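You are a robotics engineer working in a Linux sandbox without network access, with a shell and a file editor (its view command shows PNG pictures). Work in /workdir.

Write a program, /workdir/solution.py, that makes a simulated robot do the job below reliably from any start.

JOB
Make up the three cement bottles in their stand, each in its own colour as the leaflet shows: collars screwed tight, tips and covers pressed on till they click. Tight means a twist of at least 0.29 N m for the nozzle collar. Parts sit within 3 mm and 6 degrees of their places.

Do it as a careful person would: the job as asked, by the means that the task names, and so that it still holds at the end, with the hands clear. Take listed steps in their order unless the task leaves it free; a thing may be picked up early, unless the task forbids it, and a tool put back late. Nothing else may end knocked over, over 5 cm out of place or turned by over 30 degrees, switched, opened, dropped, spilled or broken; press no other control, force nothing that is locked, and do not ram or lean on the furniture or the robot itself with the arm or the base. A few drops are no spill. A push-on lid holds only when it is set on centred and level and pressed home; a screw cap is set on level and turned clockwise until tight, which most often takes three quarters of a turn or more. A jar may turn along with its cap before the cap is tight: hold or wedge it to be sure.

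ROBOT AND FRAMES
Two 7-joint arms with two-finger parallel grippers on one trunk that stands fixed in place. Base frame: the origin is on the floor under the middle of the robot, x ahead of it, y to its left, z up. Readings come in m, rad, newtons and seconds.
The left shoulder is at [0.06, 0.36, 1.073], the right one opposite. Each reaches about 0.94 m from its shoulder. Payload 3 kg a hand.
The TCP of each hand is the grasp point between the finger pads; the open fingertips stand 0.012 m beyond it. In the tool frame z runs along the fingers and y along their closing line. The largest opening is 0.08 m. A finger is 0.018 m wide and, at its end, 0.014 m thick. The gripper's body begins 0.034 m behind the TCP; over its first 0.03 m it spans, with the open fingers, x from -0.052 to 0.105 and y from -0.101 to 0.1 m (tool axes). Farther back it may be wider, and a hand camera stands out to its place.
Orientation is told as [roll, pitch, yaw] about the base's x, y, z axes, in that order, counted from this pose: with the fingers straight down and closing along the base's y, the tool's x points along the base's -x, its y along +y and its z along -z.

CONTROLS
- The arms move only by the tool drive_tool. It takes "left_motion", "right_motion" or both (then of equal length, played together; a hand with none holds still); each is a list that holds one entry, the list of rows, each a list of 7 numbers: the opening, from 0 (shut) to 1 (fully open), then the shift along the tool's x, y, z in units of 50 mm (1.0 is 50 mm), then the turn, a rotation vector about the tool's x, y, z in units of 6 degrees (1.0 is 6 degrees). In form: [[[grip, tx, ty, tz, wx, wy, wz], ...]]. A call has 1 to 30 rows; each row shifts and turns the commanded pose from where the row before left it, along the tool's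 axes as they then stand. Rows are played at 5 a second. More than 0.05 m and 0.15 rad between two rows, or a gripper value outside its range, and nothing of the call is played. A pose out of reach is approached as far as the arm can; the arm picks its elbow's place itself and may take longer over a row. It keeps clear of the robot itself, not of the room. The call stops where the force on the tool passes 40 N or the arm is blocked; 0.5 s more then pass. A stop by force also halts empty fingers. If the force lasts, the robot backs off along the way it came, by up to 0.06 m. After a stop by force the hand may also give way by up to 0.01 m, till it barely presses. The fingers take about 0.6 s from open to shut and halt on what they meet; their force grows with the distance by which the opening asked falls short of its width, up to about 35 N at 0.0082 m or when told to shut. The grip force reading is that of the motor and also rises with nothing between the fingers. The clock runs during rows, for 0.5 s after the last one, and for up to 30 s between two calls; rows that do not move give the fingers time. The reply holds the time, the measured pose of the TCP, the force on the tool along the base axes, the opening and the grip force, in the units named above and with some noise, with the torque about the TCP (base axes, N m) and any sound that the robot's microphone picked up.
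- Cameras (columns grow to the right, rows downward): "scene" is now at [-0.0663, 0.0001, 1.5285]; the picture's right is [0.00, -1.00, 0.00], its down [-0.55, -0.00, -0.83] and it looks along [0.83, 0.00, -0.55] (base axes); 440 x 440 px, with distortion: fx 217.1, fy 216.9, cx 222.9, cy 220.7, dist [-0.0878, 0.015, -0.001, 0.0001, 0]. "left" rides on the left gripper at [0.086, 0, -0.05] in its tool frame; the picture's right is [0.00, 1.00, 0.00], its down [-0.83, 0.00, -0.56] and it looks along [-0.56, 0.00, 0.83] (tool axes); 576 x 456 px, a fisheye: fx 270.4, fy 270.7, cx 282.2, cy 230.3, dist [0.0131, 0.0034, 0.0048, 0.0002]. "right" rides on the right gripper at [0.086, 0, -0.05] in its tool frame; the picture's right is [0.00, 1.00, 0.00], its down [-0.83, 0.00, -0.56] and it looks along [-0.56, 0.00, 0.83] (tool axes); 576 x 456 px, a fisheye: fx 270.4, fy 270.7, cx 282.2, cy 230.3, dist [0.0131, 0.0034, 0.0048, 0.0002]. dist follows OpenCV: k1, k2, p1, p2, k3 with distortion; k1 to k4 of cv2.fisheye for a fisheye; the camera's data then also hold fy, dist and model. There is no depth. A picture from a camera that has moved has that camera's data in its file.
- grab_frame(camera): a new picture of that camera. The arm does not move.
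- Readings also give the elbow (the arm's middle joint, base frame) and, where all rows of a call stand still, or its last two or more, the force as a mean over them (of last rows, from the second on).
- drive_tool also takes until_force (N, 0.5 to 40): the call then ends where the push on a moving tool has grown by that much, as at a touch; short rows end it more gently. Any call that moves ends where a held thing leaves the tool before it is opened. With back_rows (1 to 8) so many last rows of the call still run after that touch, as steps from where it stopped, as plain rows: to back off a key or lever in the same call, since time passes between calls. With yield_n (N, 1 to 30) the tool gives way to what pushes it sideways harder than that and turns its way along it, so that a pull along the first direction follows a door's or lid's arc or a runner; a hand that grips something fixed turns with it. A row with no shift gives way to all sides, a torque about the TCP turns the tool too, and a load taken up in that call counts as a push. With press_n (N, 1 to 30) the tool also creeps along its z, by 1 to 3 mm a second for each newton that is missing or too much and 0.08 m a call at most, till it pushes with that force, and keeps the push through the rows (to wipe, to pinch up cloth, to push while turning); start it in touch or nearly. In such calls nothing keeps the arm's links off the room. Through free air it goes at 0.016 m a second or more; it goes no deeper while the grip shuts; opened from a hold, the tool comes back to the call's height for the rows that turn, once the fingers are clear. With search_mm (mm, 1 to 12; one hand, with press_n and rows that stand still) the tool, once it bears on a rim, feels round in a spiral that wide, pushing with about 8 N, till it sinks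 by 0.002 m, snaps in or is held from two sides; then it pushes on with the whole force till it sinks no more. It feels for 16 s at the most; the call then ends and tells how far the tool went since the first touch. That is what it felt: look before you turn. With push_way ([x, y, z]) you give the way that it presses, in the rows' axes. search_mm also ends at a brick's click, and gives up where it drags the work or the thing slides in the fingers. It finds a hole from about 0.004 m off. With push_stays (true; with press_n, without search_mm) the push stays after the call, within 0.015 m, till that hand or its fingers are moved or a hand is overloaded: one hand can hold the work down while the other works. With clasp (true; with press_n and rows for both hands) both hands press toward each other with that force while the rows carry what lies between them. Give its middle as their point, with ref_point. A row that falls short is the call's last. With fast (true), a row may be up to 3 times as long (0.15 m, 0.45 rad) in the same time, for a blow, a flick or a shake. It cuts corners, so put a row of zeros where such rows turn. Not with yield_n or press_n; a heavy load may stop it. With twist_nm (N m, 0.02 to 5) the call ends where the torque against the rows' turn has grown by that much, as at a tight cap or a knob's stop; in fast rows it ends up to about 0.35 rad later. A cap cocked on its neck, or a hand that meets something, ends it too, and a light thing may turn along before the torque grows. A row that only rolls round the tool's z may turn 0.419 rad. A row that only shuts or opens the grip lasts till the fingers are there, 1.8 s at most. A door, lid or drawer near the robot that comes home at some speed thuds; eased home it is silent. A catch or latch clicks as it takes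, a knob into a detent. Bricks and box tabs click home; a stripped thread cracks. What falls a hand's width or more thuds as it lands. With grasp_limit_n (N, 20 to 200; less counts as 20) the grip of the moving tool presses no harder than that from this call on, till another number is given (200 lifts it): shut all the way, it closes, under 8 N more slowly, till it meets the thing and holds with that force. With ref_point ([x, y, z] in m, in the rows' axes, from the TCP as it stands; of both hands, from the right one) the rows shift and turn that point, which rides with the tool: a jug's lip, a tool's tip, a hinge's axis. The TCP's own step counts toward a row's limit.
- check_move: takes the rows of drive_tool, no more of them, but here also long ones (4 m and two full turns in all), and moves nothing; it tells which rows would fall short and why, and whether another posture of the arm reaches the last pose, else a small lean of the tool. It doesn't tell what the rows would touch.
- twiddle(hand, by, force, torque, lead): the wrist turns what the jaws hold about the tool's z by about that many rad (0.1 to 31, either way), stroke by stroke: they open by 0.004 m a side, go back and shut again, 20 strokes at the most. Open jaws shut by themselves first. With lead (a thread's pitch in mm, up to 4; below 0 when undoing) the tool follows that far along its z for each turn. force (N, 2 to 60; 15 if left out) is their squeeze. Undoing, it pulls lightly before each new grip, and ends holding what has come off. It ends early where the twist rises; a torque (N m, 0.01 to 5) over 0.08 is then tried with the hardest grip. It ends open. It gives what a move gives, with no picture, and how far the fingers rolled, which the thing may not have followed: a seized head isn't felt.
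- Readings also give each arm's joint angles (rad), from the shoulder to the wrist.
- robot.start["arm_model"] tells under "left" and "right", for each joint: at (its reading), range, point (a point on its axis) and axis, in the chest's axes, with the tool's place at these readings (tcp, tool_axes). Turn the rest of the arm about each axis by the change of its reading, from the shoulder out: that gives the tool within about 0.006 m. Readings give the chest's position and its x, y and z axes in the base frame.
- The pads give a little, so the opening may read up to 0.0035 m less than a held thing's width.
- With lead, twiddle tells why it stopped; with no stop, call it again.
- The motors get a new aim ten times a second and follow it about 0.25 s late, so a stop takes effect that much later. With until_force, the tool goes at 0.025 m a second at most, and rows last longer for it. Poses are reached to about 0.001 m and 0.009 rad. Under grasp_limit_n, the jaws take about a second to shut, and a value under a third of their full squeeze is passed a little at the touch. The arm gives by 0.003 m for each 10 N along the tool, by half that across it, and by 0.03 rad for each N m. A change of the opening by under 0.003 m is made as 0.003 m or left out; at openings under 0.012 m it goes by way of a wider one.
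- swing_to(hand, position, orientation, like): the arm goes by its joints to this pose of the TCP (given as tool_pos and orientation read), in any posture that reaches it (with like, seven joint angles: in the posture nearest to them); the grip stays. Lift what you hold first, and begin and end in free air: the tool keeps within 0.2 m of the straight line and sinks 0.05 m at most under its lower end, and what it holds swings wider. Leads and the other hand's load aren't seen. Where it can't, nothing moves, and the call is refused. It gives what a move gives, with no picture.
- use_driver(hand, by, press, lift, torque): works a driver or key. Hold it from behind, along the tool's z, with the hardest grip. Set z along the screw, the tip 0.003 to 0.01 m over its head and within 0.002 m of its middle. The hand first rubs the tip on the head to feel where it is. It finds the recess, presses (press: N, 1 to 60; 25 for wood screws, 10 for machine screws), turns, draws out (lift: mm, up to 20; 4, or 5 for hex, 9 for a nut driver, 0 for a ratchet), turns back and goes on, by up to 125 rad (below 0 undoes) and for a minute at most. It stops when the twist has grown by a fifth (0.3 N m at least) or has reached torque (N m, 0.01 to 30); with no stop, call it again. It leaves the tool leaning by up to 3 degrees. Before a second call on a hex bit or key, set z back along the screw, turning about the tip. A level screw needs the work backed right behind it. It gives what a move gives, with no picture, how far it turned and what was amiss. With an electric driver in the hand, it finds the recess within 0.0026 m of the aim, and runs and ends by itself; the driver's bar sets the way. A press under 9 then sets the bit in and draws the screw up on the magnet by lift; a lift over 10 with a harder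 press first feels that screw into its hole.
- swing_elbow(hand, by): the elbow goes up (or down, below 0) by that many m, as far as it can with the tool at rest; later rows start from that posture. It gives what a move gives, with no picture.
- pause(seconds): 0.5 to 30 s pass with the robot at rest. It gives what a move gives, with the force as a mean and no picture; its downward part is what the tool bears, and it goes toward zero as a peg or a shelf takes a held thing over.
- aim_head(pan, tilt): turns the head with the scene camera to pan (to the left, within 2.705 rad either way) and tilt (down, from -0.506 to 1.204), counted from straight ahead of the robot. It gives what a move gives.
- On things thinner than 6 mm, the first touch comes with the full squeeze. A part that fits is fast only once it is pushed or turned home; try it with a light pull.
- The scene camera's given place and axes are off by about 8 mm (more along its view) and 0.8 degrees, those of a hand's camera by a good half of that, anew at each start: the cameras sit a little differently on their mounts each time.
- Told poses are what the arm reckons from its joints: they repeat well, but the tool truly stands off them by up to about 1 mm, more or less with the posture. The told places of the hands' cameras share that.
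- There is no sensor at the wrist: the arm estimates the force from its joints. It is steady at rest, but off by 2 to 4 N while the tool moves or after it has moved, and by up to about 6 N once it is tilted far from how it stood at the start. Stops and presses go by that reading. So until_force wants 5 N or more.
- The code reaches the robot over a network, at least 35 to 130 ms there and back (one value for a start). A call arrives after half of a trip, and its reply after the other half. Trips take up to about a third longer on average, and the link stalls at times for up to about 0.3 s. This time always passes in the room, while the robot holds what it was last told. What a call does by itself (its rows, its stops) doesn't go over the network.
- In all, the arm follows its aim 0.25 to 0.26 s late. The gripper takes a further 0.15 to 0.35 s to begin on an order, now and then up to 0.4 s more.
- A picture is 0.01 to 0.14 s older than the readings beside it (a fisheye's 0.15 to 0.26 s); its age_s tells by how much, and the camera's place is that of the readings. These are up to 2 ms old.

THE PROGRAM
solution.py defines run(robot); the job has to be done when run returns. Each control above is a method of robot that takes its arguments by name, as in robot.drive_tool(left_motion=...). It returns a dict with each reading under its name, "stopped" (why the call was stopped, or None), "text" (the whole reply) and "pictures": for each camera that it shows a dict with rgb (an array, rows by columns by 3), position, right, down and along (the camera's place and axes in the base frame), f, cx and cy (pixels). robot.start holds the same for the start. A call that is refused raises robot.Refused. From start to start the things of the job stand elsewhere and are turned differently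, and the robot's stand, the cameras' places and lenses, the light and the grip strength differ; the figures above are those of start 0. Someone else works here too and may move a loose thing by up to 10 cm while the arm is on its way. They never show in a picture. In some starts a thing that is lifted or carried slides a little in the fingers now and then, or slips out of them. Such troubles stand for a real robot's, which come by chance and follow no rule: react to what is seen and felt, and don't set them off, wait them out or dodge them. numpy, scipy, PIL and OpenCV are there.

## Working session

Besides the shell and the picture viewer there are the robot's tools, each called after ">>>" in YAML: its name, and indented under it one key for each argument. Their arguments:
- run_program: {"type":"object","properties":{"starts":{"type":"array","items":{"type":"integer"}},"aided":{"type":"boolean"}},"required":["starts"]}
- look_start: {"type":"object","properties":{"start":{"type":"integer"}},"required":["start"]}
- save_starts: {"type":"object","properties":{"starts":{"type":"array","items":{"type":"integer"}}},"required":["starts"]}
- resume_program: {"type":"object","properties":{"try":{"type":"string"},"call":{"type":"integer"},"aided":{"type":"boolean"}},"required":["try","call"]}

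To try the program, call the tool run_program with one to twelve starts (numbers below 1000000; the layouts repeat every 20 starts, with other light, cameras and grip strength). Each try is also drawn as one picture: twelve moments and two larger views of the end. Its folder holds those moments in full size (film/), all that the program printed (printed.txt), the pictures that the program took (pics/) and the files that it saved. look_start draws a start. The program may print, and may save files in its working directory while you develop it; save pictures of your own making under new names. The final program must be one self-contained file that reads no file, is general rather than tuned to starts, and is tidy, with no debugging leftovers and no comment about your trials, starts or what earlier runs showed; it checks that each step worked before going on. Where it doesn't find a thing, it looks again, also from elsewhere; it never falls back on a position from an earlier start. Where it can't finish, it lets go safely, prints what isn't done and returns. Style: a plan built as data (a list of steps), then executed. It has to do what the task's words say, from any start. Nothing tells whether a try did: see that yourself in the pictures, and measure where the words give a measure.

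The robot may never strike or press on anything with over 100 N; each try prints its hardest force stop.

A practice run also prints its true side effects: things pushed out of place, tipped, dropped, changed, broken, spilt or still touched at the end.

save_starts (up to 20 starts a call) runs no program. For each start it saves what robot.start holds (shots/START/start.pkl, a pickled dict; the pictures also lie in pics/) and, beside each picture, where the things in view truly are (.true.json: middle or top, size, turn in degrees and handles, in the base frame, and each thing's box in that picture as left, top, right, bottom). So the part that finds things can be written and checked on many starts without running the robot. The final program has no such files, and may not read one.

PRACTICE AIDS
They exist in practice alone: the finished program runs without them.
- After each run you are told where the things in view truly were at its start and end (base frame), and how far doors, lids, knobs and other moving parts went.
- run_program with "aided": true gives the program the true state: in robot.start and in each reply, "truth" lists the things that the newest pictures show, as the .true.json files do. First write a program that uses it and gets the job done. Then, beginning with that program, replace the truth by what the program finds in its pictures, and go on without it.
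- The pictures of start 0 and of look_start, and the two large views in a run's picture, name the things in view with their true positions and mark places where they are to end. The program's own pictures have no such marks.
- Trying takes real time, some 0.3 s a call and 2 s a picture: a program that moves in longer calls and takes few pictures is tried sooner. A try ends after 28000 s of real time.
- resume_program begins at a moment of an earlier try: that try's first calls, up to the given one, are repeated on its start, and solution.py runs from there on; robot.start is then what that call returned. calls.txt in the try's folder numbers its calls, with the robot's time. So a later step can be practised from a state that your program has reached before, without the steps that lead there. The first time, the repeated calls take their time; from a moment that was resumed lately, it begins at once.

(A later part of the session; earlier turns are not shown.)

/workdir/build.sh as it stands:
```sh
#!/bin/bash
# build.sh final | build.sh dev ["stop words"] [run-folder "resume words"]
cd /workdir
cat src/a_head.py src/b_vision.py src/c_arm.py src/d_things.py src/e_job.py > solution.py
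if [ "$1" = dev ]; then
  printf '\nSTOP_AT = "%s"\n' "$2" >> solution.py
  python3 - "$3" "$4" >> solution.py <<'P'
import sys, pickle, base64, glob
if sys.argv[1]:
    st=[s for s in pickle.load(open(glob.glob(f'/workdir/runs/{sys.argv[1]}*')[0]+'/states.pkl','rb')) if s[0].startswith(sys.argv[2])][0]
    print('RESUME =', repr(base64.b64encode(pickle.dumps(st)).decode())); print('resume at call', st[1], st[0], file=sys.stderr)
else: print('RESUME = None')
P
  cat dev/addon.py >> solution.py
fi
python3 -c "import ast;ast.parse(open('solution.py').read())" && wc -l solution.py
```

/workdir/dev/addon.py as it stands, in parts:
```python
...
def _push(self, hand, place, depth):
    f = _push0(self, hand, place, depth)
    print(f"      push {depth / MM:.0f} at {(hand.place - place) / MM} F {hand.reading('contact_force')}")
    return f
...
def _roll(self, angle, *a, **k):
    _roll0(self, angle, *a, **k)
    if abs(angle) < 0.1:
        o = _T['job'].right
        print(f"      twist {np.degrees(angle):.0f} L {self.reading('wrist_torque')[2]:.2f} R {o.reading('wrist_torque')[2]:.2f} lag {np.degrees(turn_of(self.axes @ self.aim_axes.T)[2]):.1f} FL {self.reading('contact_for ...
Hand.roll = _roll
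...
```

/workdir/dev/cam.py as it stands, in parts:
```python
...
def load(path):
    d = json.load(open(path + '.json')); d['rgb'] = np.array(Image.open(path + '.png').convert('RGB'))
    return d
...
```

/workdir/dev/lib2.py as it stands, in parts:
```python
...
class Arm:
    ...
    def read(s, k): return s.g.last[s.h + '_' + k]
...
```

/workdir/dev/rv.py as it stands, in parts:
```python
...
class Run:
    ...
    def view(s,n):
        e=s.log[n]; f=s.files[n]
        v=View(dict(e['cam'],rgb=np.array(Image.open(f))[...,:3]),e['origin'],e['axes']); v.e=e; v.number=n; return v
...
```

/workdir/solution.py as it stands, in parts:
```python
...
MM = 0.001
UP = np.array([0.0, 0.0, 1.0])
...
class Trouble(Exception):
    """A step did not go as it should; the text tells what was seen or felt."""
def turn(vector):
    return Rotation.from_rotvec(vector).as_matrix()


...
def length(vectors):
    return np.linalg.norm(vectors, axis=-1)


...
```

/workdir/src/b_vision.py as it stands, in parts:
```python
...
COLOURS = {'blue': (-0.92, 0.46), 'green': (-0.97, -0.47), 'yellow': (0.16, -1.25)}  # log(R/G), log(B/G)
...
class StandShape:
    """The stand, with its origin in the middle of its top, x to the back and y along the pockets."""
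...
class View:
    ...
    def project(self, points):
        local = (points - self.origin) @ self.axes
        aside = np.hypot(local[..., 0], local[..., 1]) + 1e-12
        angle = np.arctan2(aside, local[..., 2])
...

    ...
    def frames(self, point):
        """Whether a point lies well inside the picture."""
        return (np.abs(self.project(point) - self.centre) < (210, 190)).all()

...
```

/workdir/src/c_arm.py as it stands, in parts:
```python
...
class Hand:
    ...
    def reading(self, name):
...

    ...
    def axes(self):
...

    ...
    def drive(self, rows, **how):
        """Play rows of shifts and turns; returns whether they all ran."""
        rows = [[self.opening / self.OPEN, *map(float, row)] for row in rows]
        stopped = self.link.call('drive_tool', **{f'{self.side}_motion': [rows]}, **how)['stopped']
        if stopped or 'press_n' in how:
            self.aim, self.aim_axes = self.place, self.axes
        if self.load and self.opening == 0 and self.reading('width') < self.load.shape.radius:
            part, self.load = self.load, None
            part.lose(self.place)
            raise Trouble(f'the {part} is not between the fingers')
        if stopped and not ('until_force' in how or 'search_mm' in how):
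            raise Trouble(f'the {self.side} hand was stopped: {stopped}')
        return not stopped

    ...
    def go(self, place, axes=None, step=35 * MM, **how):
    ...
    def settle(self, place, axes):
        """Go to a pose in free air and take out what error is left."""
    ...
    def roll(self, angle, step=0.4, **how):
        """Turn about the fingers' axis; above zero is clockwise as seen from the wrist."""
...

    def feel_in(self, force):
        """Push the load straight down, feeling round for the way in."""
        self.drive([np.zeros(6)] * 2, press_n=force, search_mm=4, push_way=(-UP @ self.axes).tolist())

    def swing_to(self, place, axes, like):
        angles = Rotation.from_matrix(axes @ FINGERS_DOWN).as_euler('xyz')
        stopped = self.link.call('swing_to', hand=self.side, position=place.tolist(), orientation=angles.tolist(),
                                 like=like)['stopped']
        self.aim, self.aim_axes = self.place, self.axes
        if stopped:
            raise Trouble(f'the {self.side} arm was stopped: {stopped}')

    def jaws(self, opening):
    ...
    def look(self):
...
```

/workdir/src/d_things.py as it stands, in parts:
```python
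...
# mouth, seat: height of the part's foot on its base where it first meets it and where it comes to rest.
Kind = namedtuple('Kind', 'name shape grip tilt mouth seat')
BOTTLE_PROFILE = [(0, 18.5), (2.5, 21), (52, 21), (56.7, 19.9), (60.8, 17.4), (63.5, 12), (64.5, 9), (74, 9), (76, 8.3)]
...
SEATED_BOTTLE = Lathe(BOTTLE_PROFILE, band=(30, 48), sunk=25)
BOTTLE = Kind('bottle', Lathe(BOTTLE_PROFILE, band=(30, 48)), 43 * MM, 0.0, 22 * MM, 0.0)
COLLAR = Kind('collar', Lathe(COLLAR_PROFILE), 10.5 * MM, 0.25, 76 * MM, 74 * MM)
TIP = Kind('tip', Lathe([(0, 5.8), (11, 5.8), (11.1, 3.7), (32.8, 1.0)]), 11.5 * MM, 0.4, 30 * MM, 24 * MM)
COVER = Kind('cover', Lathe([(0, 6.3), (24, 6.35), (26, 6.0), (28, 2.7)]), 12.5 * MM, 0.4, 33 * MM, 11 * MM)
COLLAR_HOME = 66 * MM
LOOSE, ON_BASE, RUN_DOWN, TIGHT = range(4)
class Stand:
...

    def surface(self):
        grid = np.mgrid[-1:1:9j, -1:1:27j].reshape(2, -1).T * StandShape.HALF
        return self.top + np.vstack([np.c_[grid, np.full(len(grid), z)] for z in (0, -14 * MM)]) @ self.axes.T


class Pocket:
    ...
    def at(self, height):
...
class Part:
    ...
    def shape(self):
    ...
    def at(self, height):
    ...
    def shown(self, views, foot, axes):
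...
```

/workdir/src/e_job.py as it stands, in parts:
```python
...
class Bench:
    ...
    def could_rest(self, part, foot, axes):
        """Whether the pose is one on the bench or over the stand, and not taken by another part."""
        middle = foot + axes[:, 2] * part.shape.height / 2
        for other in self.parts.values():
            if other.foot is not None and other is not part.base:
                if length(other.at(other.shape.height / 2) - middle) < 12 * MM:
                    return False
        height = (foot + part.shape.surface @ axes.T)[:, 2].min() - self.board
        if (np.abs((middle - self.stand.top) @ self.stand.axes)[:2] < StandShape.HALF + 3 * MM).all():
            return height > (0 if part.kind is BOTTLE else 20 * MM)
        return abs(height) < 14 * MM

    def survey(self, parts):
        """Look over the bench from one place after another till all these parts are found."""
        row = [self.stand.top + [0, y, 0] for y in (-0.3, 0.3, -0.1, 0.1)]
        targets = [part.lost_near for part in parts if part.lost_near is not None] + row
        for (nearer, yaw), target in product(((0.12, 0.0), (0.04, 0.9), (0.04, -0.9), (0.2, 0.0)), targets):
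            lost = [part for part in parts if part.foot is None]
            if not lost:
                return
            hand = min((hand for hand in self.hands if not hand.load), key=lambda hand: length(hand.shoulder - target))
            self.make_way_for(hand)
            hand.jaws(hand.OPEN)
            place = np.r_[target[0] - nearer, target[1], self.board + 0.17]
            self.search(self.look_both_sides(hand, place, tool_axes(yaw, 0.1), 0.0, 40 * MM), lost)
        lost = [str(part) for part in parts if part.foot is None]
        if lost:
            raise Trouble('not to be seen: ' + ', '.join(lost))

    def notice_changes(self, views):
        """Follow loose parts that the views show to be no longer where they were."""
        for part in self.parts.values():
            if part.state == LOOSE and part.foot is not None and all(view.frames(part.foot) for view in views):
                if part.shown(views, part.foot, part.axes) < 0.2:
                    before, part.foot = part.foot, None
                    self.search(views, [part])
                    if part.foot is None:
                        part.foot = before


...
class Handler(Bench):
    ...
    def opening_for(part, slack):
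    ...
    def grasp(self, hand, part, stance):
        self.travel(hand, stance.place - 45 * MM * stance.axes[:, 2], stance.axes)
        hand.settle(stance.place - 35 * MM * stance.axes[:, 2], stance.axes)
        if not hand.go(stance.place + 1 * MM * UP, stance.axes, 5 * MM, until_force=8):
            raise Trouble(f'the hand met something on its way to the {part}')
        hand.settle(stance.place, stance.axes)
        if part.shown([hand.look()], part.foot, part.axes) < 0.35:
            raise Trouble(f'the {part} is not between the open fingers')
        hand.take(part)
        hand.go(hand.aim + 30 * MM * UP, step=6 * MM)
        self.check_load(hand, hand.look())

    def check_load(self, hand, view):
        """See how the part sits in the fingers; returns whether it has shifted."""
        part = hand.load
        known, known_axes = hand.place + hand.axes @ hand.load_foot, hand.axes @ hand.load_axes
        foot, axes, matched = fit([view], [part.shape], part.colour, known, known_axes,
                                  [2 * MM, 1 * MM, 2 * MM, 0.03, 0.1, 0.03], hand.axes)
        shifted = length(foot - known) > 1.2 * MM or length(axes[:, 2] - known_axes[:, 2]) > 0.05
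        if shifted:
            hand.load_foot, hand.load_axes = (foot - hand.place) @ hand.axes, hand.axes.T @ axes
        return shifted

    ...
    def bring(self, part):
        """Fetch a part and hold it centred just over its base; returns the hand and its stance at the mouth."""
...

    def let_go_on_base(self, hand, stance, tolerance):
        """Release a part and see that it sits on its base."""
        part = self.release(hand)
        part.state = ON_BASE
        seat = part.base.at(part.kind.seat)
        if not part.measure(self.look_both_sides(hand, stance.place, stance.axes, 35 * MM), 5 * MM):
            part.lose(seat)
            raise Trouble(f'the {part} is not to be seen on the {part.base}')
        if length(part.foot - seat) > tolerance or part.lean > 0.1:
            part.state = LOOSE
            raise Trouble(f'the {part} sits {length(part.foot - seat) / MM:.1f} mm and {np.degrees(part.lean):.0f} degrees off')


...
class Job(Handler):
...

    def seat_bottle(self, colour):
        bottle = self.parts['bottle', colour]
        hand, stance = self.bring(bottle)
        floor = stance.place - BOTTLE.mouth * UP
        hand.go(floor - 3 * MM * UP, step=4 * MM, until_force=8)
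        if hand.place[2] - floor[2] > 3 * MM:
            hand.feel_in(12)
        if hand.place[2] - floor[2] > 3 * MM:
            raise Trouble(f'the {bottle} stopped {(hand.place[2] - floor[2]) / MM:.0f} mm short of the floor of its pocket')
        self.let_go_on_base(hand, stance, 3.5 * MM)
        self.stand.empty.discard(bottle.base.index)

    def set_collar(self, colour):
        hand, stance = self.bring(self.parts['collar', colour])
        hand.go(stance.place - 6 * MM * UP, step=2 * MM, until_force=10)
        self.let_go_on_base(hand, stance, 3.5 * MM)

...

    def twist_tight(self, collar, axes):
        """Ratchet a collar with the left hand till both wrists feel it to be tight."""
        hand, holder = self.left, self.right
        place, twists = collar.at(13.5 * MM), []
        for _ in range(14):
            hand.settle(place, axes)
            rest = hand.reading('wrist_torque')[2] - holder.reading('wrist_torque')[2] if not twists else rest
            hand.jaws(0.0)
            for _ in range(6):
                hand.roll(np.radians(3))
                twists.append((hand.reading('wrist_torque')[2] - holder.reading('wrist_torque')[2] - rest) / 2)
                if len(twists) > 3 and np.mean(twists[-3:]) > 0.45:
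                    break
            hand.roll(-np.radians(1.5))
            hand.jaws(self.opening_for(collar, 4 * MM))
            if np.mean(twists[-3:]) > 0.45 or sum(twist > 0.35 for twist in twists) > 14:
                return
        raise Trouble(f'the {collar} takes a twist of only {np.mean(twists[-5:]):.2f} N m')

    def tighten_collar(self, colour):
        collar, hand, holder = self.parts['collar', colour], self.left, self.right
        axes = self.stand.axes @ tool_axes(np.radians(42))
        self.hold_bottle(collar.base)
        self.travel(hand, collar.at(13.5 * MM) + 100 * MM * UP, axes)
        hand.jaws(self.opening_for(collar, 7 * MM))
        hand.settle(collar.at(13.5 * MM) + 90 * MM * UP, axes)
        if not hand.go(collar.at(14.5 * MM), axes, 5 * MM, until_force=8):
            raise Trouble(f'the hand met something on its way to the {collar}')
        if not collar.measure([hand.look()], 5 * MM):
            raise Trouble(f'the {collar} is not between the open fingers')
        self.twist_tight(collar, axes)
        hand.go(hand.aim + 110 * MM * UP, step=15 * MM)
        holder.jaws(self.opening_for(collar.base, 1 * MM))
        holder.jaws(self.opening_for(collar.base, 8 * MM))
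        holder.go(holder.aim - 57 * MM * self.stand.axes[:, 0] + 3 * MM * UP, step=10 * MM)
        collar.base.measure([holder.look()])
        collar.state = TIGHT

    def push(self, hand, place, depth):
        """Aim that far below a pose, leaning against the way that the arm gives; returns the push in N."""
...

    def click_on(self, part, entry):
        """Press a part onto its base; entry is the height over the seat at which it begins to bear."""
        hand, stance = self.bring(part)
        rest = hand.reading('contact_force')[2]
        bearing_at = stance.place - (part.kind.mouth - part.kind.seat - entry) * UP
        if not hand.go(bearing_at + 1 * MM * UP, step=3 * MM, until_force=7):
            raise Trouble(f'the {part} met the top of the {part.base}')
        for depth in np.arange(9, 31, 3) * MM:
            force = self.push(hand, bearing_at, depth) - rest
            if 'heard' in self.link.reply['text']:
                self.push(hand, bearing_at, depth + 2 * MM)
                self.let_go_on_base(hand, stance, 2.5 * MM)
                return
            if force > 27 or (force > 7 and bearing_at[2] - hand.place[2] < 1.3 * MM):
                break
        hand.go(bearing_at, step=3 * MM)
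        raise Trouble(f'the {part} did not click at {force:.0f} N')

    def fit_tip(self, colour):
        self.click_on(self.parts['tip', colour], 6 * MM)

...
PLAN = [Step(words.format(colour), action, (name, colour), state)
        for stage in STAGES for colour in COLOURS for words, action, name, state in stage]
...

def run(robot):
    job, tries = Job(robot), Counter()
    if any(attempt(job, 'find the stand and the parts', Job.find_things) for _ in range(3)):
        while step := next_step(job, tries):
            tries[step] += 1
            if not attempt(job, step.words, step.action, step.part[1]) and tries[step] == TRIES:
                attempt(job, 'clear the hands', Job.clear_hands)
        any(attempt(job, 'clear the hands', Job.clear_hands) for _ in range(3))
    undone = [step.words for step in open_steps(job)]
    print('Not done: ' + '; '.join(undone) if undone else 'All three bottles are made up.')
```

```bash
cd /workdir; python3 - <<'E'
s=open('src/c_arm.py').read()
s=s.replace("if stopped and not ('until_force' in how or 'search_mm' in how):","if stopped and 'until_force' not in how:")
a=s.index('    def feel_in'); b=s.index('    def swing_to'); s=s[:a]+s[b:]
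s=s.replace("""        if self.load and self.opening == 0 and self.reading('width') < self.load.shape.radius:
""","""        if self.load and (self.reading('width') < self.load.shape.radius or 'left the tool' in (stopped or '')):
""")
open('src/c_arm.py','w').write(s)

s=open('src/d_things.py').read()
s=s.replace('''    def surface(self):
        grid =''','''    def depth_of(self, points):
        """How deep each point lies inside the stand, pockets not counted; below zero outside it."""
        local = (points - self.top) @ self.axes
        return np.minimum((StandShape.HALF - np.abs(local[..., :2])).min(-1), -local[..., 2])

    def surface(self):
        grid =''')
open('src/d_things.py','w').write(s)

s=open('src/e_job.py').read()
a=s.index("        height = (foot + part.shape.surface @ axes.T)"); b=s.index('    def survey(self')
s=s[:a]+'''        points = foot + part.shape.surface @ axes.T
        if part.kind is BOTTLE and axes[2, 2] > 0.9 and length(foot - part.base.at(0)) < 15 * MM:
            return True
        depths, height = self.stand.depth_of(points), points[:, 2].min() - self.board
        over_stand = self.stand.depth_of(np.r_[middle[:2], self.board]) > -10 * MM
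        return depths.max() < 4 * MM and -14 * MM < height < (0.13 if over_stand else 14 * MM)

'''+s[b:]
s=s.replace("""            if part.state == LOOSE and part.foot is not None and all(view.frames(part.foot) for view in views):
""","""            if part.state == LOOSE and part.foot is not None and all(view.frames(part.foot) for view in views):
""")
s=s.replace('''        hand.settle(stance.place - 35 * MM * stance.axes[:, 2], stance.axes)
        if not hand.go(''','''        hand.settle(stance.place - 35 * MM * stance.axes[:, 2], stance.axes)
        if part.shown([hand.look()], part.foot, part.axes) < 0.35:
            raise Trouble(f'the {part} is not under the open fingers')
        if not hand.go(''')
s=s.replace('''        if part.shown([hand.look()], part.foot, part.axes) < 0.35:
            raise Trouble(f'the {part} is not between the open fingers')
''','')
s=s.replace("[2 * MM, 1 * MM, 2 * MM, 0.03, 0.1, 0.03], hand.axes)","[3 * MM, 1 * MM, 3 * MM, 0.1, part.kind.slack, 0.1], hand.axes)")
a=s.index('    def seat_bottle'); b=s.index('    def set_collar')
s=s[:a]+'''    def seat_bottle(self, colour):
        bottle = self.parts['bottle', colour]
        hand, stance = self.bring(bottle)
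        for place in self.probes(hand, stance, 1.2 * MM):
            if hand.go(place - 8 * MM * UP, step=2 * MM, until_force=7):
                break
        floor = place - BOTTLE.mouth * UP
        hand.go(floor - 3 * MM * UP, step=3 * MM, until_force=8)
        if hand.place[2] - floor[2] > 3.5 * MM:
            raise Trouble(f'the {bottle} stopped {(hand.place[2] - floor[2]) / MM:.0f} mm short of the floor of its pocket')
        self.let_go_on_base(hand, stance, 3.5 * MM)
        self.stand.empty.discard(bottle.base.index)

'''+s[b:]
s=s.replace('''    def let_go_on_base(self''','''    def probes(self, hand, stance, spread):
        """Hold the load over the mouth of its base, then over one spot after another round it."""
        yield stance.place
        for angle in np.radians([180, 0, 120, 300, 60, 240]):
            place = stance.place + turn(UP * angle)[:, 0] * spread
            hand.go(np.r_[hand.aim[:2], place[2] + 3 * MM], step=3 * MM)
            hand.settle(place + 3 * MM * UP, stance.axes)
            yield place
        raise Trouble(f'the {hand.load} finds no way on to the {hand.load.base}')

    def let_go_on_base(self''')
a=s.index('    def twist_tight'); b=s.index('    def tighten_collar')
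s=s[:a]+'''    def twist_felt(self):
        return (self.left.reading('wrist_torque')[2] - self.right.reading('wrist_torque')[2]) / 2

    def twist_tight(self, collar, axes):
        """Ratchet a collar with the left hand till both wrists have felt it to be tight in three strokes running."""
        hand, place, peaks = self.left, collar.at(13.5 * MM), []
        while len(peaks) < 3 or min(peaks[-3:]) < 0.32:
            if len(peaks) == 14:
                raise Trouble(f'the {collar} takes a twist of only {np.mean(peaks[-3:]):.2f} N m')
            hand.settle(place, axes)
            rest, twists = self.twist_felt(), []
            hand.jaws(0.0)
            while len(twists) < 6 and max(twists, default=0) < 0.6:
                hand.roll(np.radians(3))
                twists.append(self.twist_felt() - rest)
            peaks.append(np.mean(sorted(twists)[-2:]))
            hand.roll(-np.radians(1.5))
            hand.jaws(self.opening_for(collar, 4 * MM))
        return np.mean(peaks[-3:])

'''+s[b:]
s=s.replace("        self.twist_tight(collar, axes)\n","        print(f'The {collar} took a twist of about {self.twist_tight(collar, axes):.2f} N m.')\n")
a=s.index('    def click_on'); b=s.index('    def fit_tip')
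s=s[:a]+'''    def press_home(self, hand, bearing_at):
        """Push harder and harder while the load keeps going in; returns whether it clicked."""
        rest = hand.reading('contact_force')[2]
        if not hand.go(bearing_at + 1 * MM * UP, step=2 * MM, until_force=7):
            return False
        for depth in np.arange(7, 31, 2.5) * MM:
            force = self.push(hand, bearing_at, depth) - rest
            if 'heard' in self.link.reply['text']:
                self.push(hand, bearing_at, depth + 2 * MM)
                return True
            if force > 27 or (force > 8 and bearing_at[2] - hand.place[2] < 1.3 * MM):
                break
        return False

    def click_on(self, part, entry):
        """Press a part onto its base; entry is the height over the seat at which it begins to bear."""
        hand, stance = self.bring(part)
        for place in self.probes(hand, stance, 1.8 * MM):
            if self.press_home(hand, place - (part.kind.mouth - part.kind.seat - entry) * UP):
                break
        self.let_go_on_base(hand, stance, 2.5 * MM)

'''+s[b:]
open('src/e_job.py','w').write(s)

s=open('src/d_things.py').read()
s=s.replace("'name shape grip tilt mouth seat'","'name shape grip tilt slack mouth seat'")
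s=s.replace("43 * MM, 0.0, 22","43 * MM, 0.0, 0.15, 22").replace("10.5 * MM, 0.25, 76","10.5 * MM, 0.25, 0.01, 76").replace("11.5 * MM, 0.4, 30","11.5 * MM, 0.4, 0.02, 30").replace("12.5 * MM, 0.4, 33","12.5 * MM, 0.4, 0.02, 33")
open('src/d_things.py','w').write(s)
s=open('src/b_vision.py').read()
s=s.replace('''        """Whether a point lies well inside the picture."""
        return (np.abs(self.project(point) - self.centre) < (210, 190)).all()''','''        """Whether a point lies near by and well inside the picture."""
        return length(point - self.origin) < 0.3 and (np.abs(self.project(point) - self.centre) < (210, 190)).all()''')
open('src/b_vision.py','w').write(s)

s=open('dev/addon.py').read()
s=s.replace("""        print(f"      twist {np.degrees(angle):.0f} L""","""        tr = [(t['name'][:3], t['yaw']) for t in self.link.reply.get('truth') or [] if ('banded' in t['name'] or 'collar' in t['name']) and length((np.array(t['centre']) - self.place)[:2]) < 0.01]
        print(f"      twist {np.degrees(angle):.0f} {tr} L""")
s=s.replace("""    print(f"      push {depth / MM:.0f} at {(hand.place - place) / MM} F {hand.reading('contact_force')}")""","""    tr = [(t['name'][:5], t['centre'], t['tilt']) for t in self.link.reply.get('truth') or [] if 'stand' not in t['name'] and 'board' not in t['name'] and length((np.array(t['centre']) - hand.place)[:2]) < 0.015]
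    print(f"      push {depth / MM:.0f} at {(hand.place - place) / MM} F {hand.reading('contact_force')}", tr)""")
s=s.replace("""def run(robot):
    try:""","""def run(robot):
    import os
    exec(EXTRA, globals(), dict(robot=robot))
    try:""")
open('dev/addon.py','w').write(s)
s=open('build.sh').read()
s=s.replace("  cat dev/addon.py >> solution.py","  python3 -c \"import os;print('EXTRA =',repr(open(os.environ['EXTRA']).read() if os.environ.get('EXTRA') else ''))\" >> solution.py\n  cat dev/addon.py >> solution.py")
open('build.sh','w').write(s)
E
cat > dev/one_colour.py <<'E'
_c = list(COLOURS)[int(abs(robot.start['left_tool_pos'][0]) * 1e4) % 3]
PLAN[:] = [s for s in PLAN if s.part[1] == _c]
E
python3 - <<'E'
s=open('/workdir/dev/addon.py').read()
s=s.replace("exec(EXTRA, globals(), dict(robot=robot))","globals()['robot'] = robot; exec(EXTRA, globals())")
open('/workdir/dev/addon.py','w').write(s)
E
EXTRA=dev/one_colour.py ./build.sh dev ""
```

```text
1332 solution.py
```

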